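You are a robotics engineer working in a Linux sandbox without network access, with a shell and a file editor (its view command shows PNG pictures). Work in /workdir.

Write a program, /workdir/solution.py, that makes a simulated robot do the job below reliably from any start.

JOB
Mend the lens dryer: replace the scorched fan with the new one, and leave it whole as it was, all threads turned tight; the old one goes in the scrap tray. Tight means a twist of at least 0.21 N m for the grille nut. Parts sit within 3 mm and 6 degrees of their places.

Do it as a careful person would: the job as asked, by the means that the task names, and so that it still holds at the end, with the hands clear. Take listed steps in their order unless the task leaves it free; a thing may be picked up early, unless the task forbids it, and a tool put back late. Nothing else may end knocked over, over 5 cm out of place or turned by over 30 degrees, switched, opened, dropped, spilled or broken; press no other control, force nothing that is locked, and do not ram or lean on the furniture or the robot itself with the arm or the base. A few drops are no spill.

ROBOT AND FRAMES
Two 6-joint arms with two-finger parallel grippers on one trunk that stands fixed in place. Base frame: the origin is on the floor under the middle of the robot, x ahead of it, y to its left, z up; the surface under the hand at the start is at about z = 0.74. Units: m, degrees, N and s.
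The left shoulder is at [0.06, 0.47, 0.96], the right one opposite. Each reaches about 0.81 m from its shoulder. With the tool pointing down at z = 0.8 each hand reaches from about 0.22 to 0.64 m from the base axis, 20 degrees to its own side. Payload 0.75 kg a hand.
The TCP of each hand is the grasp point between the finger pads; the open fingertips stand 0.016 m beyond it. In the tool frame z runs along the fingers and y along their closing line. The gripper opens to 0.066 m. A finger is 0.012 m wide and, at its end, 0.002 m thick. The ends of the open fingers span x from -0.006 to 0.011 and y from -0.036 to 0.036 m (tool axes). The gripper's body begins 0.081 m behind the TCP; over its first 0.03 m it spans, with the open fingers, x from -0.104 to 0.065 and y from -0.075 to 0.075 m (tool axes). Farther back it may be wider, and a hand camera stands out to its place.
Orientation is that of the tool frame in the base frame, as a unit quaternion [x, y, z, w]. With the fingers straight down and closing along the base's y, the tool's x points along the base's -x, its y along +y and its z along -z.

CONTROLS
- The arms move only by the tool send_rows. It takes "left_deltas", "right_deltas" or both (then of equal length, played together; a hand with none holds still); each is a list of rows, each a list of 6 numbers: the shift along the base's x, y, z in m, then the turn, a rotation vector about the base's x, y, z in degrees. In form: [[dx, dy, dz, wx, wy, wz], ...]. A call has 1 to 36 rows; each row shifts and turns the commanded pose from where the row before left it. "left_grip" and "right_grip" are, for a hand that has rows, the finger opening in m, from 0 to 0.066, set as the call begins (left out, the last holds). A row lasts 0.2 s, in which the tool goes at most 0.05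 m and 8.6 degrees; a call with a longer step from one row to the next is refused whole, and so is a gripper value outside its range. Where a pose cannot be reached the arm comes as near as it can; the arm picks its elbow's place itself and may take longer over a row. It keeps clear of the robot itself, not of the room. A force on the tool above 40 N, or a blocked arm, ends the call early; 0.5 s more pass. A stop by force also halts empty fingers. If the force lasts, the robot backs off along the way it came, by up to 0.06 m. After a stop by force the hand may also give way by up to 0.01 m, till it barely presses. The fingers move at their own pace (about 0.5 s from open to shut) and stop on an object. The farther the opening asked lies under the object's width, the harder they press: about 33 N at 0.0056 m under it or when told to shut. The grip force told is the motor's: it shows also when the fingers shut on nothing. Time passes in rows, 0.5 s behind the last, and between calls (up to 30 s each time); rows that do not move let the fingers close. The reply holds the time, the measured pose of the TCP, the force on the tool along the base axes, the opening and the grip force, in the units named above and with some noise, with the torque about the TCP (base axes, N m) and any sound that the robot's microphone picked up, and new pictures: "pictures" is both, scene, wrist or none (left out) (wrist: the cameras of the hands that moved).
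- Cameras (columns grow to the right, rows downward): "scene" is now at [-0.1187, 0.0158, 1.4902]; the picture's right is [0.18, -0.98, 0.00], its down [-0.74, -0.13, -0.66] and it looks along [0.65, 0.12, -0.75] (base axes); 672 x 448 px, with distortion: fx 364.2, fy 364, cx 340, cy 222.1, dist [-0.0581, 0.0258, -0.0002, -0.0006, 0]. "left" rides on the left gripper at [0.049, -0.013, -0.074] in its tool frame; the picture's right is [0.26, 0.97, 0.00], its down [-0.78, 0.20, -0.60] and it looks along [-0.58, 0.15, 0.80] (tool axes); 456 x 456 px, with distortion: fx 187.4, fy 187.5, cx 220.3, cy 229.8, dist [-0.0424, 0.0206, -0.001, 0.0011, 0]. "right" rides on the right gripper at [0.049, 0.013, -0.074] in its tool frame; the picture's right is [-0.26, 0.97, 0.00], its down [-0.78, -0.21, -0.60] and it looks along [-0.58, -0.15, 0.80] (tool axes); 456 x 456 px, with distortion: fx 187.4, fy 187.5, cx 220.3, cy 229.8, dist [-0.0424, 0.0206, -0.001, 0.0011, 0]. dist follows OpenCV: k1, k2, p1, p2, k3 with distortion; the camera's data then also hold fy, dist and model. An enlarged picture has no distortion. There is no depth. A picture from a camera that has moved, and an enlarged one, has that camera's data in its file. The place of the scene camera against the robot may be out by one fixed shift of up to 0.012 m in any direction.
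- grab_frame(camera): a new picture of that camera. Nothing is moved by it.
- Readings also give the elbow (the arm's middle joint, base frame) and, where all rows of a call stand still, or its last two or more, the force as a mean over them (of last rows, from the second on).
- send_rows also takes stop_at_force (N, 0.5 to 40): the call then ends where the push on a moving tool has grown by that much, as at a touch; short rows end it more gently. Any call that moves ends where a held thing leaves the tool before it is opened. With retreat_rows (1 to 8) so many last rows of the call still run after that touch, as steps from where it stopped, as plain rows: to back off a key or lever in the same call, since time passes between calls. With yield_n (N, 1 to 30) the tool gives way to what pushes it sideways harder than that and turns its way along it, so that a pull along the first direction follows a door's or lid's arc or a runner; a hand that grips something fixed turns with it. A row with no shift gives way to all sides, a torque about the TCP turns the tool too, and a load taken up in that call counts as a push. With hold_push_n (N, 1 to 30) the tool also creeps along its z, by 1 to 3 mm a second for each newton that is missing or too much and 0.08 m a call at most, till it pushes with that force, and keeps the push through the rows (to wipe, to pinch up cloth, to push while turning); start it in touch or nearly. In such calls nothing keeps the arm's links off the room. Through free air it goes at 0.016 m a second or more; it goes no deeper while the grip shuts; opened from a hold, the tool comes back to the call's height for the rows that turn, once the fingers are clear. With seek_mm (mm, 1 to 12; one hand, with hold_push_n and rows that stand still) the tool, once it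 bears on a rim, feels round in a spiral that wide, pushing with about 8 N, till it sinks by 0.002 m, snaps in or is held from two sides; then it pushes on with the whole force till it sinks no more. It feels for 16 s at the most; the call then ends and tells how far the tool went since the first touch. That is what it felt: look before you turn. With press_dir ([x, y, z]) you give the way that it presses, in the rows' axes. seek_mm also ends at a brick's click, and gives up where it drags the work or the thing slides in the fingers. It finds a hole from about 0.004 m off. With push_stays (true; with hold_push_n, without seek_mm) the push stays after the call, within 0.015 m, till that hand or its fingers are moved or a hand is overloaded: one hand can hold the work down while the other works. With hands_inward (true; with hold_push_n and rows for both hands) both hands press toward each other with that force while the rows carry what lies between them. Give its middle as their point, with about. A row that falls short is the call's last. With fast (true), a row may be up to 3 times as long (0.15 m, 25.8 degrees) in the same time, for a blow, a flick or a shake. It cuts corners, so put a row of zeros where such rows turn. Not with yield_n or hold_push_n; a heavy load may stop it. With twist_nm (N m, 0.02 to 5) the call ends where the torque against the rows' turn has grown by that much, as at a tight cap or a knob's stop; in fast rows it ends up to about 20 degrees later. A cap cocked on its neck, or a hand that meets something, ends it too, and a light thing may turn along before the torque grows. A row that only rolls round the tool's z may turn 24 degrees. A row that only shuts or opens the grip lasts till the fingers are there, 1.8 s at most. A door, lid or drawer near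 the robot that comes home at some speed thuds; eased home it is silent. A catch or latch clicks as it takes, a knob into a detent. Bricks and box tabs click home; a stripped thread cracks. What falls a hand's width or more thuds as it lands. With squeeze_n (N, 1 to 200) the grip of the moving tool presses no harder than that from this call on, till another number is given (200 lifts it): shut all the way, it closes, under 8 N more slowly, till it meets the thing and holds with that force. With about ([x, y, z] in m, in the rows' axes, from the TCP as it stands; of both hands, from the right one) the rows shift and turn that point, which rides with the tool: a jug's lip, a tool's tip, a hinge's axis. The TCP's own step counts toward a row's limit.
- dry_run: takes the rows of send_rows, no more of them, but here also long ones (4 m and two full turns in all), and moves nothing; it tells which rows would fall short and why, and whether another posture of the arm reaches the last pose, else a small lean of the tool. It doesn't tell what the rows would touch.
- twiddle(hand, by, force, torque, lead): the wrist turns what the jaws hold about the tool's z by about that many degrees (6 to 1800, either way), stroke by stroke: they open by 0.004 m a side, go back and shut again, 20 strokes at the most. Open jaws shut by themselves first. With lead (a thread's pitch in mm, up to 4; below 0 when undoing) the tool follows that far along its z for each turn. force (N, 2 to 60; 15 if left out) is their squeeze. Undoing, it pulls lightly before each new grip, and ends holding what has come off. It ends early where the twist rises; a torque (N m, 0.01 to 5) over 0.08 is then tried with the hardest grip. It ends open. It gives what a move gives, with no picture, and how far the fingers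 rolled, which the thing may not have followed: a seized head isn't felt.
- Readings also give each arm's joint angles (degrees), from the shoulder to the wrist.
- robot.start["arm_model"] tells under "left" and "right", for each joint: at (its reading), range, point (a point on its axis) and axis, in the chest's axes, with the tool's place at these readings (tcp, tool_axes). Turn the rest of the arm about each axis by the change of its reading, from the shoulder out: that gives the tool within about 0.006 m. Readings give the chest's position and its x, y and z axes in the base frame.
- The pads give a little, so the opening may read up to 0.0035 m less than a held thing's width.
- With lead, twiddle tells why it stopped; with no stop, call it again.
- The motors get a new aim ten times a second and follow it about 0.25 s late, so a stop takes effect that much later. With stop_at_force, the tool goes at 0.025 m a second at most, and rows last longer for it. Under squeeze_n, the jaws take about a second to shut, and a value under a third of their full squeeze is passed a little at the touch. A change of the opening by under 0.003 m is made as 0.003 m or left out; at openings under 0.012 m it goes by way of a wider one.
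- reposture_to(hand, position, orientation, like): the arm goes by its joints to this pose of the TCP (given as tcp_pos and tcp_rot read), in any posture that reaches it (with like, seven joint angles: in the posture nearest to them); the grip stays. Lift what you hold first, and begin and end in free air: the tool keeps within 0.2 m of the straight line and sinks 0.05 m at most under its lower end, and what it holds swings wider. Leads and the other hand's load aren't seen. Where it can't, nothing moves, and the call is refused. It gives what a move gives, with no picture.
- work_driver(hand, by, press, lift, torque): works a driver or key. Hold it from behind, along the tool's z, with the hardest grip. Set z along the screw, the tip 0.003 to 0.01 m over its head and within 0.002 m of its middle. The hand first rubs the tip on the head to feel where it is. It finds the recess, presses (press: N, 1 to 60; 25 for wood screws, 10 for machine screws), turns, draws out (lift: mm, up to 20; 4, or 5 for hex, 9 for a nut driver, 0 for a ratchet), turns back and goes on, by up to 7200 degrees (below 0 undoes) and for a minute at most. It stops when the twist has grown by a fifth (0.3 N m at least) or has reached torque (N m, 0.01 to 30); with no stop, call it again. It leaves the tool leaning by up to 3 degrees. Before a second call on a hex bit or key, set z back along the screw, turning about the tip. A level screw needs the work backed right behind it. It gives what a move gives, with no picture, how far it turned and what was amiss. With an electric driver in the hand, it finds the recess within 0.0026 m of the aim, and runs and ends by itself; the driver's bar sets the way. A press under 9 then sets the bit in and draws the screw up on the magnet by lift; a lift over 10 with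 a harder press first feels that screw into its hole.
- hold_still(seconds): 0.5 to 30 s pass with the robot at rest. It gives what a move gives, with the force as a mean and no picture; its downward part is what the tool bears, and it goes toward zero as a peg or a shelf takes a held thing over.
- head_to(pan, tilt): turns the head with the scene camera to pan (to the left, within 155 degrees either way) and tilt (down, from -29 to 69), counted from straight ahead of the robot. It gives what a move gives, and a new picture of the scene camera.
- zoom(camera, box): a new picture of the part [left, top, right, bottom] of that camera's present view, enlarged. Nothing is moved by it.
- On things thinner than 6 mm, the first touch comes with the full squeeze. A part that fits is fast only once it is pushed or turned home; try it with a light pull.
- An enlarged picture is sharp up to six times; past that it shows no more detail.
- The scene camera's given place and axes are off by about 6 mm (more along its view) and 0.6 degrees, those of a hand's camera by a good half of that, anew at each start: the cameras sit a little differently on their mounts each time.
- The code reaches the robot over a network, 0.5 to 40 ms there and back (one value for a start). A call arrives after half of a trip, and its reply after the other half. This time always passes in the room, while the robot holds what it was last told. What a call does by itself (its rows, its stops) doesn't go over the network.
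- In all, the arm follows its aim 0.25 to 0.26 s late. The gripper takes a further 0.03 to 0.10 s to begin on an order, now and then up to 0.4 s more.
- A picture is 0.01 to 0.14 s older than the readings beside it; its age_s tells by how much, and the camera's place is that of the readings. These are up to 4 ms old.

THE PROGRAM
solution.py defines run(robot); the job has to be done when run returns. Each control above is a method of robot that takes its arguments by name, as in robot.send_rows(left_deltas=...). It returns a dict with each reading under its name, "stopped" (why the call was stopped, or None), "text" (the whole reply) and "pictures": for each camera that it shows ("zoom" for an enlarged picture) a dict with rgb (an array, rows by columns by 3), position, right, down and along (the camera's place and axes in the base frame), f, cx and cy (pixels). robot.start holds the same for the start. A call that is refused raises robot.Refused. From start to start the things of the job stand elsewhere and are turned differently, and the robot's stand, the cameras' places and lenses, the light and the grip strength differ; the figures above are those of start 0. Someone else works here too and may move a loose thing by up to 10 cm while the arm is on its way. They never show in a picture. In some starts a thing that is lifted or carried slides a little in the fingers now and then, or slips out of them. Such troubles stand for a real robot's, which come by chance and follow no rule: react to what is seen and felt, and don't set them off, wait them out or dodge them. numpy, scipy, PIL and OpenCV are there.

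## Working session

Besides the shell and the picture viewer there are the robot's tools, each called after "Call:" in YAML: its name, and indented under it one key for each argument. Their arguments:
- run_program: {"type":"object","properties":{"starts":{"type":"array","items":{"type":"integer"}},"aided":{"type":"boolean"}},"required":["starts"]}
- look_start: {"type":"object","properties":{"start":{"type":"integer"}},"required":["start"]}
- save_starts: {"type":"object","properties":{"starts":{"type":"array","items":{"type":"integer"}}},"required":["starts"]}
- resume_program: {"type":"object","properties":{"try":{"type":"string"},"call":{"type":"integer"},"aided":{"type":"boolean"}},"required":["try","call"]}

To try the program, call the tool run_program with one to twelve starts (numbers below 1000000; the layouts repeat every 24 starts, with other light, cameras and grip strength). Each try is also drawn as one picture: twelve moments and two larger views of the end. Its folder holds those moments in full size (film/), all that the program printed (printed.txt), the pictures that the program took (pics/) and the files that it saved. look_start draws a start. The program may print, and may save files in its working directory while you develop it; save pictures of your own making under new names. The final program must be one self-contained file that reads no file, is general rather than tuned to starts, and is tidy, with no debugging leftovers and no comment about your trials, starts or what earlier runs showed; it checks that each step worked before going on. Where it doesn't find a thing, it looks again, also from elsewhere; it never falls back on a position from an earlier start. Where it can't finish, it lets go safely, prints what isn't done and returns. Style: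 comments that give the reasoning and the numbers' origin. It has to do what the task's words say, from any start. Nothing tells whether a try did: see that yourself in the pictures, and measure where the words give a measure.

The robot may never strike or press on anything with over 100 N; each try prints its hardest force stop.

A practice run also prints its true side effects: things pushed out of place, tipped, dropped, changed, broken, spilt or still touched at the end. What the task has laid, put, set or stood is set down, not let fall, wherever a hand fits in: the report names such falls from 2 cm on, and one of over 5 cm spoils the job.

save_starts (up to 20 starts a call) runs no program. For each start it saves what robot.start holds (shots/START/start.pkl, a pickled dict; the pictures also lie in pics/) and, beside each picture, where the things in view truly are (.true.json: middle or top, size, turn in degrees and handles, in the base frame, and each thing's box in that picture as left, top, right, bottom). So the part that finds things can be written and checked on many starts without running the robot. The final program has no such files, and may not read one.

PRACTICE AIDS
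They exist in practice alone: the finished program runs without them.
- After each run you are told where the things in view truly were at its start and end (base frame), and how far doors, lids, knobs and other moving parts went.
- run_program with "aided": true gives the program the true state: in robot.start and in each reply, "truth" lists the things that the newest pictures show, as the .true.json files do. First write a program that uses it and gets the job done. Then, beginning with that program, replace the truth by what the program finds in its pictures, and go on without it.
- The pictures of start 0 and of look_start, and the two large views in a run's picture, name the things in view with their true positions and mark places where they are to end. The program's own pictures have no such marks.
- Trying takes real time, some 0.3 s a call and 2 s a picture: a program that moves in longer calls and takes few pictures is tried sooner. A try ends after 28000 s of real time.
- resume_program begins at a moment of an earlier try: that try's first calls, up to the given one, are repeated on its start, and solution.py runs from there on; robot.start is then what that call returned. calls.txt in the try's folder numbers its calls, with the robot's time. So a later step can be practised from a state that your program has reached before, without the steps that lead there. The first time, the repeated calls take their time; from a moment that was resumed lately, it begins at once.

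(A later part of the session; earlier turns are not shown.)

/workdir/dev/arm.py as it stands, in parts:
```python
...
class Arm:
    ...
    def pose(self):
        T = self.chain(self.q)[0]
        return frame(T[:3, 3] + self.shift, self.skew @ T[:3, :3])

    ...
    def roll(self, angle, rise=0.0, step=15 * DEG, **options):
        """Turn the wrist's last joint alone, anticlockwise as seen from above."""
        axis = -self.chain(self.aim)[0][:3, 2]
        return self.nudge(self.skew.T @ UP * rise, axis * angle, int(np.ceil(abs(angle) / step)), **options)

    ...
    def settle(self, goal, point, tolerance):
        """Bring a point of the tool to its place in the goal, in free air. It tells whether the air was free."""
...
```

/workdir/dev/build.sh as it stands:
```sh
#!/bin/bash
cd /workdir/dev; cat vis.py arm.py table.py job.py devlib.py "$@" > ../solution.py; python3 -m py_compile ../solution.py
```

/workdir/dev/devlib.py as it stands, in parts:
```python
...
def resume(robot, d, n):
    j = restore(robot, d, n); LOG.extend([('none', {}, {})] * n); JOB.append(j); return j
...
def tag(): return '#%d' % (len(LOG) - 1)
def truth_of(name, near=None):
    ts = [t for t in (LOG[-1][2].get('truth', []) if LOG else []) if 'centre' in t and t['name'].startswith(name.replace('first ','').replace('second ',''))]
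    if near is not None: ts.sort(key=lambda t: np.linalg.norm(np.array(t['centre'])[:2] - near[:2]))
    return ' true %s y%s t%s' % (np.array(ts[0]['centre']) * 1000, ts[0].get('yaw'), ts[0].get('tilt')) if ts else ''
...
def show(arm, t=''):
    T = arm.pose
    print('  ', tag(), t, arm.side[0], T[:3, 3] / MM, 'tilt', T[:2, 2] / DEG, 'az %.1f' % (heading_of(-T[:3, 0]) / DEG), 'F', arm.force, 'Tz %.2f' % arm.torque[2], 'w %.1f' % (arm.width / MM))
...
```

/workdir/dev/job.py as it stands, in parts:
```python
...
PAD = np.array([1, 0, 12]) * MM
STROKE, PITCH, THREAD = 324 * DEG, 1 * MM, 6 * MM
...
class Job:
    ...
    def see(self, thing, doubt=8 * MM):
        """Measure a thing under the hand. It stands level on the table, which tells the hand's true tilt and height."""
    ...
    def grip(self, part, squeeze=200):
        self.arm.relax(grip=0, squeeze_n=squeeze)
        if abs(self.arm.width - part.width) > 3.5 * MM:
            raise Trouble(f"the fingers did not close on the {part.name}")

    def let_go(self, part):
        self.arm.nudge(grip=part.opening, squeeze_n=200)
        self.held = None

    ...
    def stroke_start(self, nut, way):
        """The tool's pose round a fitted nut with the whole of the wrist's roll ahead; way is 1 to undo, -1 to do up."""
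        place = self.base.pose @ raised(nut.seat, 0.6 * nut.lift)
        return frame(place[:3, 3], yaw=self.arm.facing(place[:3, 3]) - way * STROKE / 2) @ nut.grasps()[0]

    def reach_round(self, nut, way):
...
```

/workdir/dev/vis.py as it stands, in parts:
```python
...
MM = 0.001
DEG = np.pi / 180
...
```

```bash
cd /workdir/dev; cat job.py; cat devlib.py; cat r.py; cat o.sh calls.py v.py off.py ed.py
```

```text
STUD_TIP, SHAFT_TIP = 111 * MM, 60 * MM
LOOK_LEVEL, TRAVEL_LEVEL = TABLE + 155 * MM, TABLE + 200 * MM
PAD = np.array([1, 0, 12]) * MM
STROKE, PITCH, THREAD = 324 * DEG, 1 * MM, 6 * MM


def hand_points(opening):
    """Points on the outside of the hand, in the tool frame."""
    finger = np.array([[x, y, z] for z, y, xs in ((16, 3, (-6, 11)), (-20, 18, (-15, 0, 16)), (-48, 35, (-26, 0, 20, 34)),
                                                  (-48, 60, (20, 34))) for x in xs]) * MM + [0, opening / 2, 0]
    body = [[x, y, -81] for x in np.linspace(-104, 65, 12) for y in np.linspace(-75, 75, 11) if x > -45 or abs(y) < 35]
    cameras = [[x, y, z] for x, z in ((35, -62), (50, -62), (68, -62), (-130, -120)) for y in (-30, -15, 0, 15, 30)]
    return np.vstack([finger, finger * [1, -1, 1], np.array(body + cameras) * MM])


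class Thing:
    """Something that stands on the table. Its frame lies in the middle of its foot."""
    round, fitted = False, False

    def __init__(self, name, solids):
        self.name, self.solids, self.pose = name, solids, None
        self.height = max(solid.z1 for solid in solids)
        self.outline = np.vstack([shape.outline()[0][::6] for shape in solids[0].shapes]) @ np.eye(2, 3)


class Part(Thing):
    """A thing with a seat on the base. While it is fitted, it lies on its studs or shaft, lift above that seat."""

    def __init__(self, name, solids, x, z, fitted=True):
        super().__init__(name, solids)
        self.seat, self.fitted, self.lift = frame([x * MM, 0, z * MM]), fitted, 0.0


class Nut(Part):
    round, tip, width, opening, holes, tight = True, STUD_TIP, 27 * MM, 50 * MM, np.zeros((1, 3)), False

    def grasps(self):
        return [frame(12 * MM * UP - tool_down(0) @ PAD, tool_down(0))]


class Fan(Part):
    round, tip, width, opening, holes = True, SHAFT_TIP, 16 * MM, 36 * MM, np.zeros((1, 3))

    def grasps(self):
        leant = [tool_down(0) @ turn([0, -lean * DEG, 0]) for lean in range(0, 31, 5)]
        return [frame(21 * MM * UP - R @ PAD, R) for R in leant]


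class Plate(Part):
    tip, width, opening, holes = STUD_TIP, 23 * MM, 45 * MM, np.array([[-60, 0, 0], [60, 0, 0]]) * MM

    def grasps(self):
        grasp = frame([-54.5 * MM, 0, max(23 * MM, self.height)], tool_down(0))
        return [grasp, frame(yaw=np.pi) @ grasp]


class Job:
    def __init__(self, robot):
        self.robot = robot
        self.arms = [Arm(robot, side) for side in ("left", "right")]
        self.base, self.tray = Thing("dryer", BASE), Thing("scrap tray", TRAY)
        self.old, self.new = Fan("scorched fan", OLD_FAN, 0, 41.5), Fan("new fan", NEW_FAN, 0, 41.5, fitted=False)
        self.plates = [Plate("fan shroud", SHROUD, 0, 40), Plate("heater plate", HEATER, 0, 68), Plate("top grille", GRILLE, 0, 83)]
        self.nuts = [Nut("first grille nut", NUT, -60, 98), Nut("second grille nut", NUT, 60, 98)]
        self.parts = [self.old, self.new] + self.plates + self.nuts
        self.arm, self.held, self.hold = self.arms[0], None, None
        self.scrapped, self.room, self.leeway = False, None, None

    # Where things are

    def place_of(self, thing):
        if thing is self.held:
            return self.arm.pose @ self.hold
        return self.base.pose @ raised(thing.seat, thing.lift) if thing.fitted else thing.pose

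    def group(self, thing):
        """The thing with the parts that sit home on it."""
        return [thing] + [part for part in self.parts
                          if thing is self.base and part.fitted and not part.lift and part is not self.held]

    def bodies(self, without=(), seen_from=np.eye(4)):
        things = [thing for thing in [self.base, self.tray] + self.parts if thing not in without]
        return [(thing.solids, inv(seen_from) @ self.place_of(thing)) for thing in things
                if thing is self.held or (self.base if thing.fitted else thing).pose is not None]

    def match(self, thing, picture, camera, guess, doubt, lean=1.5 * DEG):
        """Fit a thing that stands on the table within about doubt of the guess."""
        group = self.group(thing)
        parts = [(thing.solids, np.eye(4))] + [(part.solids, part.seat) for part in group[1:]]
        guess = inv(camera) @ guess
        return fit(picture, parts, guess, [doubt, doubt, 1 * MM + 0.08 * lean, lean, lean, doubt / 0.1], self.bodies(group, camera),
                   1.3 * doubt * picture.f[0] / np.linalg.norm(guess[:3, 3]), UP * thing.height / 2)

    def stand(self, thing, seen):
        """Take a seen pose for the thing's, set upright on the table about its middle."""
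        x, y, _ = apply(seen, UP * thing.height / 2)
        yaw = heading_of(seen[:3, 0])
        if thing.pose is not None and seen[:3, 0] @ thing.pose[:3, 0] < 0:
            yaw += np.pi
        thing.pose = frame([x, y, TABLE], yaw=yaw)

    def find(self, thing, picture, camera):
        """Look for a thing in the whole picture."""
        best = None
        for point in blobs(picture, camera, thing.solids[0]):
            if self.leeway is not None and lookup(self.leeway, point) < 0:
                continue
            for yaw in [0] if thing.round else np.arange(0, 180, 22.5) * DEG:
                found = self.match(thing, picture, camera, frame(point, yaw=yaw), 30 * MM, 0.5 * DEG)
                if found.share > 0.35:
                    found = self.match(thing, picture, camera, camera @ found.T, 8 * MM, 0.5 * DEG)
                if found.share > 0.6 and (best is None or found.count * found.share > best.count * best.share):
                    best = found
            if best is not None and best.share > 0.8:
                break
        note('find', thing.name, best and (best.count, round(best.share, 2)))
        if best is not None:
            self.stand(thing, camera @ best.T)
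        return best is not None

    def survey(self):
        for arm in self.arms:
            self.park(arm)
        data = self.robot.head_to(pan=0, tilt=52)["pictures"]["scene"]
        picture = Picture(data, white_point(data["rgb"]))
        for thing in [self.base, self.tray] + [part for part in self.parts if not part.fitted]:
            if not (thing is self.old and self.scrapped) and not self.find(thing, picture, picture.told):
                raise Trouble(f"the {thing.name} is not to be seen")
        if self.room is None:
            self.room, self.leeway = map_table(picture, picture.told, self.bodies())

    def see(self, thing, doubt=8 * MM):
        """Measure a thing under the hand. It stands level on the table, which tells the hand's true tilt and height."""
        arm = self.arm
        picture, camera = arm.shot()
        if self.held:
            self.see_held(picture, camera)
        lean = 0.5 if thing.name in arm.corrections else 1.5 if arm.corrections else 4
        found = self.match(thing, picture, camera, thing.pose, doubt, lean * DEG)
        note_see(self, thing, found, camera)
        if found.share < 0.5:
            raise Trouble(f"the {thing.name} is not where it was")
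        if arm.corrections:
            self.stand(thing, camera @ found.T)
        arm.correct(thing.pose @ inv(found.T) @ inv(arm.mount))
        arm.corrections[thing.name] = arm.shift, arm.skew
        return picture, arm.pose @ arm.mount

    def see_held(self, picture, camera):
        arm, part = self.arm, self.held
        found = fit(picture, [(part.solids, np.eye(4))], inv(arm.mount) @ self.hold, [2 * MM] * 3 + [2 * DEG] * 3,
                    self.bodies([part], camera), pivot=apply(inv(self.hold), PAD))
        note_held(self, found)
        if found.share < 0.4:
            raise Trouble(f"the {part.name} does not lie in the fingers as it should")
        self.hold = arm.mount @ found.T

    def see_lift(self, part):
        """Measure how far a fitted part lies above its seat."""
        picture, camera = self.see(self.base)
        found = fit(picture, [(part.solids, np.eye(4))], inv(camera) @ self.place_of(part),
                    [0.5 * MM, 0.5 * MM, 5 * MM] + [0.2 * DEG] * 3, self.bodies([part], camera))
        part.lift = (inv(self.base.pose @ part.seat) @ camera @ found.T)[2, 3]
        note('      lift %.2f (%.2f)' % (part.lift / MM, found.share))
        return part.lift

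    # Choosing arms, grasps and places

    def clearance(self, points, without):
        gap = (lookup(self.leeway, points) + 0.35 * (points[:, 2] - TABLE)).min()
        for solids, T in self.bodies(without):
            local = apply(inv(T), points)
            for solid in solids:
                low = local[local[:, 2] < solid.z1 + gap]
                if len(low):
                    gap = min(gap, solid.distance(low).min())
        return gap

    def approach(self, arm, part, grasp, place):
        """The cost and the tool's pose of the best way to hold the part so at that place."""
        on_base = place[2, 3] > TABLE + 20 * MM
        rise = TABLE + part.tip - place[2, 3] + 5 * MM if on_base else 10 * MM
        best = np.inf, None
        for yaw in np.arange(0, 360, 15) * DEG if part.round else [0]:
            tool = place @ frame(yaw=yaw) @ grasp
            _, radius, _, roll, *lean = arm.polar(tool)
            stretch = arm.stretch(raised(tool, rise)) + (0 if on_base else 10 * MM) + (0 if arm.corrections else 15 * MM)
            cost = np.exp(stretch / (15 * MM)) + np.hypot(*lean) / (15 * DEG) + (roll / (150 * DEG)) ** 2
            if stretch < 0 and radius > 0.2 and abs(roll) < 165 * DEG and cost < best[0]:
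                gap = self.clearance(apply(tool, hand_points(part.opening)), [part] + (self.parts if on_base else []))
                cost += 3 * np.exp(-gap / (10 * MM))
                if gap > 0 and cost < best[0]:
                    best = cost, tool
        return best

    def choose(self, part, *places):
        """The arm and grasp that suit all the places best, or None."""
        options = [(sum(self.approach(arm, part, grasp, place)[0] for place in places), arm, grasp)
                   for arm in self.arms for grasp in part.grasps()]
        cost, arm, grasp = min(options, key=lambda option: option[0])
        return (arm, grasp) if np.isfinite(cost) else None

    def free_spot(self, part, near, users):
        """The place on the bare table nearest to a point where each (arm, grasp) of the users can hold the part."""
        R = turn(UP * heading_of(self.place_of(part)[:3, 0]))
        cells = CELLS[::4, ::4].reshape(-1, 3)
        rims = cells[:, None] + np.vstack([part.outline, part.outline / 2]) @ R.T
        room = lookup(self.room, rims).min(1) + 10 * MM
        for solids, T in self.bodies([part]):
            for shape in solids[0].shapes:
                room = np.minimum(room, shape.distance(apply(inv(T), rims.reshape(-1, 3))).reshape(len(cells), -1).min(1))
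        order = np.argsort(np.linalg.norm((cells - near)[:, :2], axis=1) + 5 * np.maximum(45 * MM - room, 0))
        for cell in cells[order[room[order] > 25 * MM]]:
            if all(self.approach(arm, part, grasp, frame(cell, R))[0] < 1.2 for arm, grasp in users):
                return frame(cell, R)
        raise Trouble(f"there is no room to lay the {part.name} down")

    # Handling

    def park(self, arm):
        if not arm.parked:
            arm.travel(frame([0.3, arm.shoulder[1], 1.0], tool_down(0)), TRAVEL_LEVEL)
            arm.parked = True

    def hover(self, arm, tool, thing, **options):
        """Bring the hand over a tool pose, above all that stands there, and look at the thing."""
        if arm is not self.arm:
            self.park(self.arm)
        self.arm, arm.parked = arm, False
        if thing and thing.name in arm.corrections:
            arm.shift, arm.skew = arm.corrections[thing.name]
        near = np.linalg.norm((tool - arm.pose)[:2, 3]) < 0.13
        arm.travel(raised(tool, LOOK_LEVEL - tool[2, 3]), LOOK_LEVEL if near else TRAVEL_LEVEL, **options)
        if thing:
            self.see(thing, 25 * MM)

    def register(self, arm):
        """A first look at the dryer ties this arm's readings to the places that the head has seen."""
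        if not arm.corrections:
            middle = self.base.pose[:3, 3]
            R = tool_down(arm.facing(middle))
            self.hover(arm, frame(middle + 30 * MM * R[:, 0], R), self.base)

    def grip(self, part, squeeze=200):
        self.arm.relax(grip=0, squeeze_n=squeeze)
        if abs(self.arm.width - part.width) > 3.5 * MM:
            raise Trouble(f"the fingers did not close on the {part.name}")

    def let_go(self, part):
        self.arm.nudge(grip=part.opening, squeeze_n=200)
        self.held = None

    def pick(self, part, arm, grasp):
        thing = self.base if part.fitted else part
        tool = self.approach(arm, part, grasp, self.place_of(part))[1]
        grasp = inv(self.place_of(part)) @ tool
        self.hover(arm, tool, thing, grip=part.opening)
        for height in 22 * MM, 0:
            tool = self.place_of(part) @ grasp
            if np.linalg.norm((tool - arm.pose)[:2, 3]) > 8 * MM:
                arm.move(raised(tool, arm.pose[2, 3] - tool[2, 3]))
            arm.move(raised(tool, height), 0.1 if height else 0.03)
            if height:
                self.see(thing)
        arm.settle(tool, PAD, 1 * MM)
        self.grip(part)
        self.held, self.hold = part, inv(grasp)
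        show(arm, 'gripped')
        note_seated(self, thing)
        if part.fitted:
            self.draw_off(part)

    def draw_off(self, part):
        arm = self.arm
        for _ in range(12):
            left = TABLE + part.tip + 3 * MM - self.place_of(part)[2, 3]
            if left < 1 * MM:
                part.fitted, part.pose = False, None
                return
            arm.slide(min(left + 1 * MM, 12 * MM))
            show(arm, 'draw')
            if arm.force[2] < -16:
                break
        raise Trouble(f"the {part.name} does not come off")

    def lay(self, part, place, thing=None):
        """Set the held part down at a place on the table, or in a thing that stands there."""
        arm = self.arm
        tool = self.approach(arm, part, inv(self.hold), place)[1]
        place = tool @ self.hold
        offset = inv(thing.pose) @ place if thing else None
        self.hover(arm, tool, thing)
        if thing:
            place = thing.pose @ offset
        else:
            self.see_held(*arm.shot())
        tool = place @ inv(self.hold)
        arm.move(raised(tool, 12 * MM))
        arm.move(raised(tool, -2 * MM), 0.02)
        show(arm, 'laid')
        self.let_go(part)
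        part.pose = place
        arm.move(raised(tool, 40 * MM))
        if not thing:
            self.see(part)

    def thread(self, part, tool, lift=0.0):
        """Lower the held part over its studs or shaft till it lies lift above its seat."""
        arm = self.arm
        seat = frame(part.seat[:3, 3], yaw=heading_of((inv(self.base.pose) @ tool @ self.hold)[:3, 0]))
        entry = part.tip - seat[2, 3]
        goal = lambda height: self.base.pose @ raised(seat, height) @ inv(self.hold)
        height = lambda: self.place_of(part)[2, 3] - TABLE - seat[2, 3]
        self.hover(arm, tool, self.base)
        for attempt in range(5):
            arm.move(goal(entry + 12 * MM), 0.06)
            self.see(self.base)
            arm.move(goal(entry + 4 * MM), 0.02)
            self.see(self.base)
            point = apply(self.hold, part.holes.mean(0))
            arm.settle(goal(entry + 3 * MM), point, 0.6 * MM)
            note_rel(self, 'aligned')
            for _ in range(6):
                if height() < entry - 1 * MM:
                    break
                arm.steer(goal(height()), point, 1.5 * MM)
                note_rel(self, 'sink')
            arm.slide(-6 * MM)
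            self.see_held(*arm.shot())
            note_rel(self, 'entered')
            if apply(self.place_of(part), part.holes)[:, 2].max() < TABLE + part.tip - 3.5 * MM:
                break
            arm.slide(entry + 4 * MM - height())
        else:
            raise Trouble(f"the {part.name} does not go on")
        part.fitted = True
        for _ in range(10):
            before = height()
            step = min(before - lift + 3 * MM, 12 * MM)
            if step < 1 * MM:
                break
            arm.slide(-step)
            note_rel(self, 'down')
            if before - height() < step - 4 * MM or step < 12 * MM:
                break
        part.lift = height()

    # The steps of the job

    def take_off(self, part):
        arm, grasp = self.choose(part, self.place_of(part))
        self.pick(part, arm, grasp)
        self.lay(part, self.free_spot(part, self.base.pose[:3, 3], [(arm, grasp)]))

    def scrap(self, part):
        place = raised(self.tray.pose, 4 * MM)
        arm, grasp = self.choose(part, self.place_of(part), place)
        self.pick(part, arm, grasp)
        self.lay(part, place, self.tray)
        self.scrapped = True

    def put_on(self, part):
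        seat = self.base.pose @ part.seat
        arm, grasp = self.choose(part, part.pose, seat)
        self.pick(part, arm, grasp)
        self.thread(part, self.approach(arm, part, inv(self.hold), seat)[1], THREAD if part in self.nuts else 0)
        self.let_go(part)
        arm.slide(20 * MM, 0.05)
        if self.see_lift(part) < 2 * MM:
            part.lift = 0

    def stroke_start(self, nut, way):
        """The tool's pose round a fitted nut with the whole of the wrist's roll ahead; way is 1 to undo, -1 to do up."""
        place = self.base.pose @ raised(nut.seat, 0.6 * nut.lift)
        return frame(place[:3, 3], yaw=self.arm.facing(place[:3, 3]) - way * STROKE / 2) @ nut.grasps()[0]

    def reach_round(self, nut, way):
        arm, _ = self.choose(nut, self.place_of(nut))
        if arm is not self.arm:
            self.park(self.arm)
            self.arm = arm
        self.hover(arm, self.stroke_start(nut, way), self.base, grip=nut.opening)
        arm.move(raised(self.stroke_start(nut, way), 15 * MM), 0.05)
        arm.move(self.stroke_start(nut, way), 0.03)

    def unscrew(self, nut):
        self.reach_round(nut, 1)
        arm, rise = self.arm, PITCH * STROKE / (2 * np.pi)
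        for strokes in range(12):
            last = self.see_lift(nut) > THREAD - 1.5 * MM and strokes * rise > THREAD
            arm.settle(self.stroke_start(nut, 1), PAD, 1.2 * MM)
            self.grip(nut)
            hold = inv(arm.pose) @ frame(self.place_of(nut)[:3, 3], yaw=heading_of(-arm.pose[:3, 0]))
            if last:
                arm.roll(STROKE / 2, rise / 2)
                self.held, self.hold = nut, hold
                self.draw_off(nut)
                return self.lay(nut, self.free_spot(nut, self.base.pose[:3, 3], [(arm, nut.grasps()[0])]))
            arm.roll(STROKE, rise)
            show(arm, 'turned')
            nut.lift += rise
            self.let_go(nut)
            arm.roll(-STROKE, step=20 * DEG)
        raise Trouble("a grille nut does not come undone")

    def screw_down(self, nut):
        raise Trouble("todo")

    def next_step(self):
        if self.old.fitted:
            for part in self.nuts + self.plates[::-1]:
                if part.fitted:
                    return self.unscrew if part in self.nuts else self.take_off, part
        if not self.scrapped:
            return self.scrap, self.old
        for part in [self.new] + self.plates + self.nuts:
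            if not part.fitted:
                return self.put_on, part
            if part in self.nuts and not part.tight:
                return self.screw_down, part

    def run(self):
        if self.room is None:
            self.survey()
            for arm in self.arms:
                self.register(arm)
        while step := self.next_step():
            note_step(self, step)
            step[0](step[1])


import pickle, time, os, traceback, sys, copy
np.set_printoptions(precision=1, suppress=True, linewidth=200, floatmode='fixed')
LOG = []; SNAP = {}; JOB = []
def things_of(j): return [j.base, j.tray] + j.parts
def dumps():
    if not JOB: return None
    j = JOB[0]; T = things_of(j)
    rest = {k: v for k, v in j.__dict__.items() if k not in ('robot', 'arms', 'arm', 'held', 'base', 'tray', 'old', 'new', 'plates', 'nuts', 'parts', 'room', 'leeway')}
    return pickle.dumps(dict(arms=[{k: v for k, v in a.__dict__.items() if k not in ('robot', 'reply')} for a in j.arms], arm=j.arms.index(j.arm),
        held=T.index(j.held) if j.held else None, things=[{k: v for k, v in t.__dict__.items() if k not in ('solids', 'outline')} for t in T], rest=rest))
def restore(robot, d, n, start=None):
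    S = pickle.load(open('/workdir/runs/%s/snap.pkl' % d, 'rb'))
    class R0: start = S['start']; Refused = Exception
    j = Job(R0); s = pickle.loads(S[n]); j.robot = robot; T = things_of(j)
    for a, x in zip(j.arms, s['arms']):
        a.__dict__.update(x); a.robot = robot
        if x.get('registered') and not a.corrections: a.corrections = {'x': 0}
        if a.side + '_tcp_pos' in (start or robot.start): a.read(start or robot.start)
    for t, x in zip(T, s['things']): t.__dict__.update(x)
    j.__dict__.update(s['rest']); j.arm = j.arms[s['arm']]; j.held = None if s['held'] is None else T[s['held']]
    j.room, j.leeway = S['maps']; SNAP['start'] = S['start']
    return j
def resume(robot, d, n):
    j = restore(robot, d, n); LOG.extend([('none', {}, {})] * n); JOB.append(j); return j
def note(*a): print(*a)
def tag(): return '#%d' % (len(LOG) - 1)
def truth_of(name, near=None):
    ts = [t for t in (LOG[-1][2].get('truth', []) if LOG else []) if 'centre' in t and t['name'].startswith(name.replace('first ','').replace('second ',''))]
    if near is not None: ts.sort(key=lambda t: np.linalg.norm(np.array(t['centre'])[:2] - near[:2]))
    return ' true %s y%s t%s' % (np.array(ts[0]['centre']) * 1000, ts[0].get('yaw'), ts[0].get('tilt')) if ts else ''
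def note_see(j, thing, f, cam):
    T = cam @ f.T
    print('  ', tag(), 'see', thing.name, '%.2f/%d' % (f.share, f.count), (T[:3, 3] - UP * TABLE) / MM, 'y%.1f' % (heading_of(T[:3, 0]) / DEG), 'tilt', T[:2, 2] / DEG, truth_of(thing.name, T[:3, 3]))
def note_held(j, f):
    H = j.arm.mount @ f.T; p = apply(inv(j.hold), PAD)
    print('  ', tag(), 'held', j.held.name, '%.2f/%d' % (f.share, f.count), 'pad at', (apply(H, apply(inv(j.hold), PAD)) - PAD) / MM, rotvec(H[:3, :3] @ j.hold[:3, :3].T) / DEG, 'org', H[:3, 3] / MM, 'ax', H[:2, 2] / DEG)
def note_rel(j, t):
    T = inv(j.base.pose @ j.held.seat) @ j.place_of(j.held); h = j.held.holes
    print('  ', tag(), t, ((apply(T, h) - h) / MM).ravel(), 'tilt', T[:2, 2] / DEG, 'F', j.arm.force, 'w%.1f' % (j.arm.width / MM))
def note_seated(j, thing):
    if thing is j.base: j.see(thing); note_rel(j, 'SEATED')
    else: j.see_held(*j.arm.shot())
def note_step(j, step): print(tag(), 'STEP', step[0].__name__, step[1].name, 't%.0f' % j.arm.reply['time'])
class Rec:
    def __init__(s, robot):
        s._r = robot; s.start = dict(robot.start); s.Refused = robot.Refused; LOG.append(('start', {}, s.start)); SNAP['start'] = s.start
    def __getattr__(s, name):
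        def f(**k):
            o = getattr(s._r, name)(**k); LOG.append((name, k, o)); SNAP[len(LOG) - 1] = dumps()
            ex = [l for l in o['text'].split('\n') if l.strip() and not l.startswith(('left', 'right', 'time', 'chest', 'head', 'pictures', 'truth', 'stops so far'))]
            if ex and name not in ('zoom', 'grab_frame', 'head_to'): print('  #%d !! %s:' % (len(LOG) - 1, name), ' | '.join(ex)[:300])
            return o
        return f
def show(arm, t=''):
    T = arm.pose
    print('  ', tag(), t, arm.side[0], T[:3, 3] / MM, 'tilt', T[:2, 2] / DEG, 'az %.1f' % (heading_of(-T[:3, 0]) / DEG), 'F', arm.force, 'Tz %.2f' % arm.torque[2], 'w %.1f' % (arm.width / MM))
def main(robot):
    JOB.append(Job(robot)); JOB[0].run()
def run(robot):
    r = Rec(robot); sys.stdout = open('out.txt', 'w', buffering=1)
    try: main(r)
    except Exception: print('\n'.join(l for l in traceback.format_exc().split('\n') if l.strip(' ~^'))[-500:])
    finally:
        if JOB: SNAP['maps'] = JOB[0].room, JOB[0].leeway
        pickle.dump(LOG, open('log.pkl', 'wb')); pickle.dump(SNAP, open('snap.pkl', 'wb'))
def note_see(*a): pass
def main(robot):
    j=resume(robot,'023_start26',377); nut=j.nuts[0]; j.reach_round(nut,-1); arm=j.arm; rise=.0009
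    for k in range(6):
        j.see_lift(nut); print(truth_of('grille nut',arm.pose[:3,3]))
        arm.settle(j.stroke_start(nut,-1),PAD,1.2*MM); j.grip(nut,10)
        s=arm.roll(-STROKE,-rise,twist_nm=.3); show(arm,'turned'); print(arm.reply['right_gripper_force'])
        nut.lift-=rise; j.let_go(nut)
        if s: return
        arm.roll(STROKE,step=20*DEG)
    j.see_lift(nut); print(truth_of('grille nut',arm.pose[:3,3]),tag())
#!/bin/bash
# o.sh RUN from to : the printed lines between two call numbers
awk -v a=$2 -v b=$3 '{ if (match($0,/#[0-9]+/)) n=substr($0,RSTART+1,RLENGTH-1)+0; if (n>=a && n<=b) print }' /workdir/runs/$1*/out.txt | tr -s ' ' | sed 's/\[ /[/g' | cut -c1-${4:-135}
import sys,glob; from dbg import *
np.set_printoptions(precision=1,suppress=True,linewidth=200)
d=glob.glob('/workdir/runs/'+sys.argv[1]+'*')[0].split('/')[-1]; L=load(d)
for i in range(int(sys.argv[2]),min(len(L),int(sys.argv[3])+1)):
    n,k,o=L[i]
    hs=[h for h in ('left','right') if h+'_deltas' in k or k.get('hand')==h or k.get('camera')==h]
    if not hs: print(i,n,{a:b for a,b in k.items()}); continue
    for h in hs:
        r=np.array(k.get(h+'_deltas',np.zeros((0,6))))
        if h+'_tcp_pos' not in o: print(i,n,h[0]); continue
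        print(i,n[:4],h[0],'t%.1f'%o['time'],len(r),r.sum(0)*[1000,1000,1000,1,1,1],{a[-4:]:b for a,b in k.items() if 'deltas' not in a and a not in('camera','position','orientation','like','hand')} or '',np.array(o[h+'_tcp_pos'])*1000,'F',o[h+'_contact_force'],'T',o[h+'_torque'],'w%.1f'%(o[h+'_width']*1000),'q6',o[h+'_joint angles'][6],o['stopped'] or '')
from off import *
# v.py RUN thing call...: redraw the fit of a logged look
d=glob.glob('/workdir/runs/'+sys.argv[1]+'*')[0].split('/')[-1]; L=load(d); ims=[]
for n in map(int,sys.argv[3:]):
    j=job_at(d,n,L); p,cam=shot_at(j,L,n); th=eval('j.'+sys.argv[2]); fs=[]
    if j.held:
        fs.append(fit(p,[(j.held.solids,np.eye(4))],inv(j.arm.mount)@j.hold,[2*MM]*3+[2*DEG]*3,j.bodies([j.held],cam),pivot=apply(inv(j.hold),PAD)))
    if th is not j.held and th.pose is not None: fs.append(j.match(th,p,cam,th.pose,8*MM))
    print(n,[(round(f.share,2),int(f.count),(np.sqrt(np.diag(f.cov))/([MM]*3+[DEG]*3)).round(2).tolist()) for f in fs]); ims.append(draw(p,fs,1))
sheet(ims,min(3,len(ims)))
import glob,sys
exec(compile(''.join(open('/workdir/dev/%s.py'%f).read() for f in ('vis','arm','table','job','devlib')),'/workdir/solution.py','exec'))
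from dbg import *
def job_at(d,n,L):
    st={}
    for k in range(n+1): st.update(L[k][2])
    class Rb: start=st; Refused=Exception
    return restore(Rb,d,n)
def shot_at(j,L,n):
    a=j.arm; p=Picture(L[n][2]['pictures'][a.side],a.white); hide_fingers(p,a.mount,a.width); return p,a.pose@a.mount
def edit(path,*pairs):
    s=open(path).read()
    for a,b in zip(pairs[::2],pairs[1::2]):
        assert s.count(a)==1,(s.count(a),a)
        s=s.replace(a,b)
    open(path,'w').write(s)
def swap(path,first,upto,text):
    s=open(path).read(); a=s.index(first); b=s.index(upto,a+1) if upto else len(s)
    open(path,'w').write(s[:a]+text+s[b:])
```

```bash
cd /workdir; ls runs | tail -12; ls runs/024_start26; cat runs/024_start26/out.txt | cut -c1-220 | tail -40; cat start0/pics/000_scene.true.json 2>/dev/null | head -60; ls start0/pics shots | head -40
```

```text
018_start33
018_start34
018_start35
019_start26
019_start29
020_start29
021_start26
021_start29
022_start26
022_start29
023_start26
024_start26
calls.txt
film
film.png
log.pkl
out.txt
pics
printed.txt
snap.pkl
solution.py
      lift 3.24 (0.41)
 true [309.0 -42.0 851.0] y88.0 t0
   #389 turned r [311.1 -37.3 865.0] tilt [0.1 0.4] az -101.4 F [ 2.6  2.6 -0.6] Tz 0.06 w 26.4
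9.0
      lift 1.66 (0.43)
 true [308.0 -44.0 851.0] y145.0 t0
Traceback (most recent call last):
  File "solution.py", line 1236, in run
    try: main(r)
  File "solution.py", line 1246, in main
    arm.settle(j.stroke_start(nut,-1),PAD,1.2*MM); j.grip(nut,10)
  File "solution.py", line 991, in grip
    raise Trouble(f"the fingers did not close on the {part.name}")
<run_path>.Trouble: the fingers did not close on the first grille nut
shots:
0
1
10
11
12
13
14
15
16
17
18
19
2
20
21
22
23
3
4
5
6
7
8
9

start0/pics:
000_left.json
000_left.png
000_right.json
000_right.png
000_scene.json
000_scene.png
```

```bash
cd /workdir/dev; cat > r.py <<'EOF'
def note_see(*a): pass
def main(robot):
    j=resume(robot,'023_start26',377); nut=j.nuts[0]; j.reach_round(nut,-1); arm=j.arm; rise=.0009
    nut.lift=.006
    for k in range(9):
        j.see(j.base); print(truth_of('grille nut',arm.pose[:3,3]), truth_of('dryer'), truth_of('top grille'))
        arm.settle(j.stroke_start(nut,-1),PAD,1.2*MM); j.grip(nut); show(arm,'gripped')
        s=arm.roll(-STROKE,-rise,twist_nm=.2); show(arm,'turned'); print(arm.reply['right_gripper_force'])
        nut.lift-=rise
        if s: break
        j.let_go(nut)
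        arm.roll(STROKE,step=20*DEG)
    j.see(j.base); print(truth_of('grille nut',arm.pose[:3,3]), truth_of('dryer'),tag())
EOF
./build.sh r.py
```

```text
(no output)
```

Call:
resume_program:
  try: "023_start26"
  call: 377
  aided: true

```text
start 26: the program ran to its end; ended at 612 s after 45 calls; force stops 0; side effects: ld nut1 is still touched; picture: runs/025_start26/film.png
truly, at the start (base frame, m): dryer base middle [0.339, 0.016, 0.795], turned -118.0 degrees; new fan middle [0.37, -0.16, 0.752], turned 104.0 degrees; fan shroud middle [0.339, 0.016, 0.794], turned -118.0 degrees; heater plate middle [0.339, 0.016, 0.815], turned -118.0 degrees; top grille middle [0.339, 0.016, 0.83], turned -118.0 degrees; grille nut middle [0.367, 0.07, 0.845], turned -118.0 degrees; grille nut middle [0.311, -0.037, 0.845], turned -118.0 degrees; scrap top [0.497, 0.34, 0.744], turned -90.0 degrees; scrap tray middle [0.497, 0.34, 0.752], turned -90.0 degrees; leaflet middle [0.682, -0.082, 0.873], turned -84.0 degrees
truly, at the end (base frame, m): dryer base middle [0.323, -0.003, 0.795], turned -117.0 degrees; fan shroud middle [0.322, -0.004, 0.794], turned -117.0 degrees; heater plate middle [0.322, -0.003, 0.815], turned -117.0 degrees; top grille middle [0.322, -0.003, 0.83], turned -117.0 degrees; grille nut middle [0.281, 0.157, 0.747], turned 51.0 degrees; grille nut middle [0.296, -0.057, 0.845], turned 61.0 degrees; scorched fan middle [0.495, 0.342, 0.756], turned -43.0 degrees; scrap top [0.497, 0.34, 0.744], turned -90.0 degrees; scrap tray middle [0.497, 0.34, 0.752], turned -90.0 degrees; leaflet middle [0.682, -0.082, 0.873], turned -84.0 degrees
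```

```bash
cd /workdir; cat runs/025*/out.txt | cut -c1-250
```

```text
 true [309.0 -42.0 851.0] y88.0 t0  true [335.0  12.0 795.0] y-116.0 t0  true [335.0  12.0 840.0] y-116.0 t6
   #383 gripped r [308.6 -39.4 863.8] tilt [-0.2  0.0] az -138.0 F [0.4 1.6 0.8] Tz -0.03 w 28.1
   #384 turned r [308.2 -45.3 863.3] tilt [-0.7 -1.3] az -102.1 F [-3.2 -6.8  3.5] Tz 0.12 w 28.1
32.6
 true [306.0 -47.0 851.0] y125.0 t0  true [331.0   8.0 795.0] y-115.0 t0  true [330.0   7.0 840.0] y-115.0 t5
   #389 gripped r [306.5 -43.1 865.4] tilt [-0.1 -0.2] az -137.8 F [-0.5 -0.5 -0.9] Tz 0.02 w 27.7
   #390 turned r [307.2 -44.8 865.2] tilt [-0.1 -0.4] az -100.8 F [-1.7 -3.5 -0.2] Tz 0.13 w 27.7
33.5
 true [304.0 -48.0 850.0] y160.0 t0  true [330.0   6.0 795.0] y-115.0 t0  true [330.0   6.0 830.0] y-115.0 t0
   #395 gripped r [304.7 -44.5 864.7] tilt [-0.2  0.1] az -137.8 F [-0.4 -1.2  0.2] Tz 0.01 w 26.7
   #396 turned r [303.7 -48.5 864.5] tilt [-0.6 -0.9] az -101.3 F [-0.8 -4.5  1.8] Tz 0.12 w 26.1
33.2
 true [301.0 -51.0 849.0] y-170.0 t0  true [327.0   3.0 795.0] y-116.0 t0  true [327.0   2.0 830.0] y-115.0 t0
   #401 gripped r [303.6 -46.4 863.9] tilt [ 0.2 -0.1] az -137.4 F [ 2.2  2.5 -0.1] Tz 0.08 w 26.1
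   #402 turned r [303.5 -47.0 863.5] tilt [ 0.0 -0.2] az -100.4 F [1.6 2.3 0.6] Tz 0.07 w 25.7
33.0
 true [301.0 -52.0 848.0] y-125.0 t0  true [327.0   2.0 795.0] y-116.0 t0  true [327.0   2.0 830.0] y-116.0 t0
   #407 gripped r [302.2 -48.0 864.2] tilt [-0.5 -0.2] az -137.2 F [1.4 1.8 0.5] Tz 0.02 w 27.1
   #408 turned r [302.2 -49.6 863.6] tilt [-0.7 -0.5] az -100.7 F [ 1.1  1.0 -0.1] Tz 0.11 w 25.7
32.8
 true [299.0 -53.0 847.0] y-80.0 t0  true [326.0   1.0 795.0] y-116.0 t0  true [326.0   1.0 830.0] y-116.0 t0
   #413 gripped r [300.3 -49.1 864.3] tilt [-0.0 -0.2] az -137.2 F [2.4 4.5 0.1] Tz -0.04 w 27.1
   #414 turned r [300.1 -52.0 864.3] tilt [-0.4 -0.8] az -101.2 F [0.5 1.0 1.8] Tz 0.07 w 25.7
32.3
 true [297.0 -55.0 846.0] y-35.0 t0  true [324.0  -1.0 795.0] y-117.0 t0  true [324.0  -1.0 830.0] y-117.0 t0
   #420 gripped r [298.7 -51.0 863.7] tilt [-0.1 -0.2] az -137.4 F [3.3 6.6 0.3] Tz -0.06 w 27.1
  #421 !! send_rows: stopped in row 20 (right hand): the torque grew by the amount asked; the commanded pose is now the measured one
   #421 turned r [300.0 -53.7 863.4] tilt [-0.1 -0.7] az -50.0 F [-1.8 -1.1  1.1] Tz -0.30 w 25.7
32.2
 true [296.0 -57.0 845.0] y61.0 t0  true [323.0  -3.0 795.0] y-117.0 t0 #422
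```

```bash
cd /workdir/dev; cat e13.py; cat ../runs/020*/out.txt | cut -c1-170 | head -40; python3 calls.py 025 381 392 | cut -c1-230; ./o.sh 023 325 352 170
```

```text
def main(robot):
    rng=np.random.default_rng(int(robot.start['pictures']['scene']['f']*1000)); D=[]
    for side in ('right','left'):
        a=Arm(robot,side); q0=a.q.copy(); a.anchor(); print(side,(a.q-q0)/DEG*10)
        for k in range(14):
            r=rng.uniform(.3,.58); z=rng.uniform(.81,.92)
            P=np.array([.06+r,.5 if side=='left' else -.44,z])
            G=frame(P,turn([0,-rng.choice([0,0,20])*DEG,0])@tool_down(rng.uniform(-160,160)*DEG))
            a.travel(G,.85); aim=a.aim.copy(); out=[]
            for s in (1,-1):
                d=s*np.array([1,1,-1,1,1,1])*2.5*DEG
                a.play([aim-d/2,aim-d,aim-d,aim-d*.6,aim-d*.3,aim-d*.1,aim]); out.append(a.q.copy())
            D.append((side,aim,*out))
        a.travel(frame([.3,a.shoulder[1],1],tool_down(0)),.9)
    pickle.dump(D,open('D.pkl','wb'))
start q6  162 [ 0.44 -0.03  0.33] lead [-0.10  0.93 -0.18 -0.47  0.73  0.60] t7.0
fwd 23 q6 -161 [-0.09 -1.40 -4.76] lead [-0.09  0.50 -0.39 -0.25  0.90 -0.66] t10.5
bck 23 q6  161 [ 0.24 -0.44 -3.88] lead [-0.12  0.33  0.11 -0.36  0.50  0.80] t14.0
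fwd 23 q6 -161 [-0.94 -2.77 -6.43] lead [-0.09  0.30 -0.36 -0.05  0.52 -0.78] t17.6
bck 23 q6  162 [-1.02 -1.80 -4.60] lead [-0.11  0.24  0.13 -0.25 -0.01  0.65] t21.2
fwd 15 q6 -161 [-0.42 -1.60 -6.02] lead [-0.09  0.25 -0.17 -0.26  0.59 -0.35] t26.1
bck 15 q6  162 [-0.77 -1.91 -5.90] lead [-0.09  0.22 -0.10 -0.23  0.37  0.70] t31.1
^^^^^^^^^^^^^^^^^^
  File "solution.py", line 572, in roll
    return self.nudge(self.skew.T @ UP * rise, axis * angle, int(np.ceil(abs(angle) / step)), **options)
           ~~~~~~~~~~^^^^^^^^^^^^^^^^^^^^^^^^^^^^^^^^^^^^^^^^^^^^^^^^^^^^^^^^^^^^^^^^^^^^^^^^^^^^^^^^^^^
  File "solution.py", line 647, in nudge
    if self.send([row] * rows, **options):
       ~~~~~~~~~^^^^^^^^^^^^^^^^^^^^^^^^^
  File "solution.py", line 537, in send
    self.read(self.robot.send_rows(**options))
              ~~~~~~~~~~~~~~~~~~~~^^^^^^^^^^^
  File "solution.py", line 1204, in f
    o = getattr(s._r, name)(**k); LOG.append((name, k, o)); SNAP[len(LOG) - 1] = dumps()
           ~~~~~~~~~~~~^^
Refused: the rows must be a list of 1 to 36 entries

381 send r t521.2 4 [  0.4  -0.4 -16.7  -0.2   0.1  -0.1]  [307.4 -44.9 862.3] F [0.8, 1.3, 2.2] T [-0.13, 0.05, 0.06] w50.2 q6 -157.2 
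382 grab_frame r
383 send r t522.5 1 [ 2.6  1.3  7.3  0.8 -0.5 -0.2] {'ze_n': 200, 'grip': 0.0} [307.1 -45.  862. ] F [0.4, 1.6, 0.8] T [-0.11, -0.06, -0.03] w28.1 q6 -157.0 
384 send r t530.2 22 [   0.    -0.    -0.9   18.1    2.2 -323.5] {'t_nm': 0.2} [306.6 -50.9 861.6] F [-3.2, -6.8, 3.5] T [0.19, 0.01, 0.12] w28.1 q6 166.8 
385 send r t531.1 1 [0. 0. 0. 0. 0. 0.] {'ze_n': 200, 'grip': 0.05} [308.2 -47.9 861.8] F [-0.3, -0.4, -1.2] T [-0.05, 0.1, 0.04] w49.8 q6 167.0 
386 send r t535.0 17 [  0.    0.    0.  -18.1  -2.2 323.5]  [307.9 -45.7 862.6] F [2.3, 4.9, 0.7] T [-0.11, 0.01, -0.01] w49.8 q6 -156.4 
387 grab_frame r
388 send r t536.0 2 [-5.5 -1.5  9.1  0.3 -0.4  0.9]  [304.4 -47.3 867. ] F [5.6, 8.3, -1.7] T [0.1, -0.02, -0.07] w49.8 q6 -156.9 
389 send r t536.8 1 [ 3.2 -0.3 -3.6 -0.2  0.1 -0.3] {'ze_n': 200, 'grip': 0.0} [304.7 -48.7 867.1] F [-0.5, -0.5, -0.9] T [-0.04, 0.06, 0.02] w27.7 q6 -157.0 
390 send r t543.7 22 [   0.    -0.    -0.9   19.7    2.8 -323.4] {'t_nm': 0.2} [305.6 -50.2 866.8] F [-1.7, -3.5, -0.2] T [-0.03, -0.36, 0.13] w27.7 q6 166.0 
391 send r t544.6 1 [0. 0. 0. 0. 0. 0.] {'ze_n': 200, 'grip': 0.05} [305.2 -48.7 867. ] F [-1.0, -1.5, -0.6] T [0.08, -0.06, 0.08] w49.8 q6 166.5 
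392 send r t548.5 17 [  0.    0.    0.  -19.7  -2.8 323.4]  [306.1 -48.  867.9] F [0.3, -0.7, 0.4] T [0.09, -0.01, -0.07] w49.8 q6 -156.3 
 #325 held top grille 0.95/60 pad at [0.2 0.1 -0.4] [-0.2 4.0 -0.3] org [-54.1 -0.5 23.8] ax [-4.2 -0.3]
 #325 see dryer 0.99/170 [337.3 15.5 -0.7] y64.3 tilt [-0.1 0.2] true [335.0 12.0 795.0] y-116.0 t0
 #327 held top grille 0.92/60 pad at [0.4 0.1 -0.6] [0.0 0.3 0.0] org [-53.6 -0.4 23.4] ax [-4.4 -0.3]
 #327 see dryer 0.99/169 [336.4 17.6 0.1] y64.8 tilt [-0.1 -0.0] true [335.0 12.0 795.0] y-116.0 t0
 #329 held top grille 0.88/52 pad at [0.1 0.0 -0.1] [-0.1 0.0 -0.0] org [-53.5 -0.3 23.3] ax [-4.5 -0.3]
 #329 see dryer 0.99/161 [336.4 17.7 0.2] y64.7 tilt [0.1 -0.0] true [335.0 12.0 795.0] y-116.0 t0
 #337 aligned [1.1 -0.2 32.4 1.1 -0.4 32.6] tilt [-0.1 -0.1] F [2.2 5.5 -2.8] w23.1
 #338 sink [0.1 0.9 32.7 0.1 2.0 32.5] tilt [0.1 -0.3] F [-0.4 0.8 -1.9] w23.1
 #339 sink [0.3 -0.7 32.2 0.3 -0.7 32.2] tilt [0.0 0.0] F [1.6 3.1 0.5] w23.1
 #340 sink [-1.6 0.0 29.4 -1.6 0.1 29.1] tilt [0.1 -0.4] F [1.3 3.3 2.3] w23.1
 #341 sink [-0.8 0.1 28.4 -0.8 0.0 28.7] tilt [-0.2 -0.4] F [-0.8 -0.1 4.6] w23.1
 #342 sink [-0.6 0.0 28.4 -0.6 -0.2 28.8] tilt [-0.2 -0.3] F [-0.8 1.1 7.4] w23.1
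 #343 sink [1.3 -0.3 24.9 1.3 -0.4 26.0] tilt [-0.5 -0.3] F [1.1 3.6 2.5] w23.1
 #345 held top grille 0.81/51 pad at [0.2 -0.1 -0.4] [-0.2 0.2 -0.1] org [-53.3 -0.4 23.1] ax [-4.6 -0.5]
 #345 entered [1.1 0.0 18.9 1.1 0.5 19.3] tilt [-0.2 -0.4] F [0.7 2.9 2.4] w23.1
 #346 down [1.6 0.2 8.1 1.6 0.8 9.1] tilt [-0.5 -0.5] F [1.2 3.0 2.2] w23.1
 #347 down [1.7 0.0 1.2 1.7 0.8 2.2] tilt [-0.5 -0.4] F [0.9 1.2 12.2] w23.1
 #350 see dryer 0.99/143 [336.0 18.7 0.4] y64.8 tilt [0.1 -0.1] true [335.0 12.0 795.0] y-116.0 t0
 lift -1.42 (0.86)
#350 STEP put_on first grille nut t491
 #352 see first grille nut 1.00/130 [281.6 -126.3 0.5] y29.7 tilt [-0.1 0.2] true [279.0 -128.0 747.0] y54.0 t0
```

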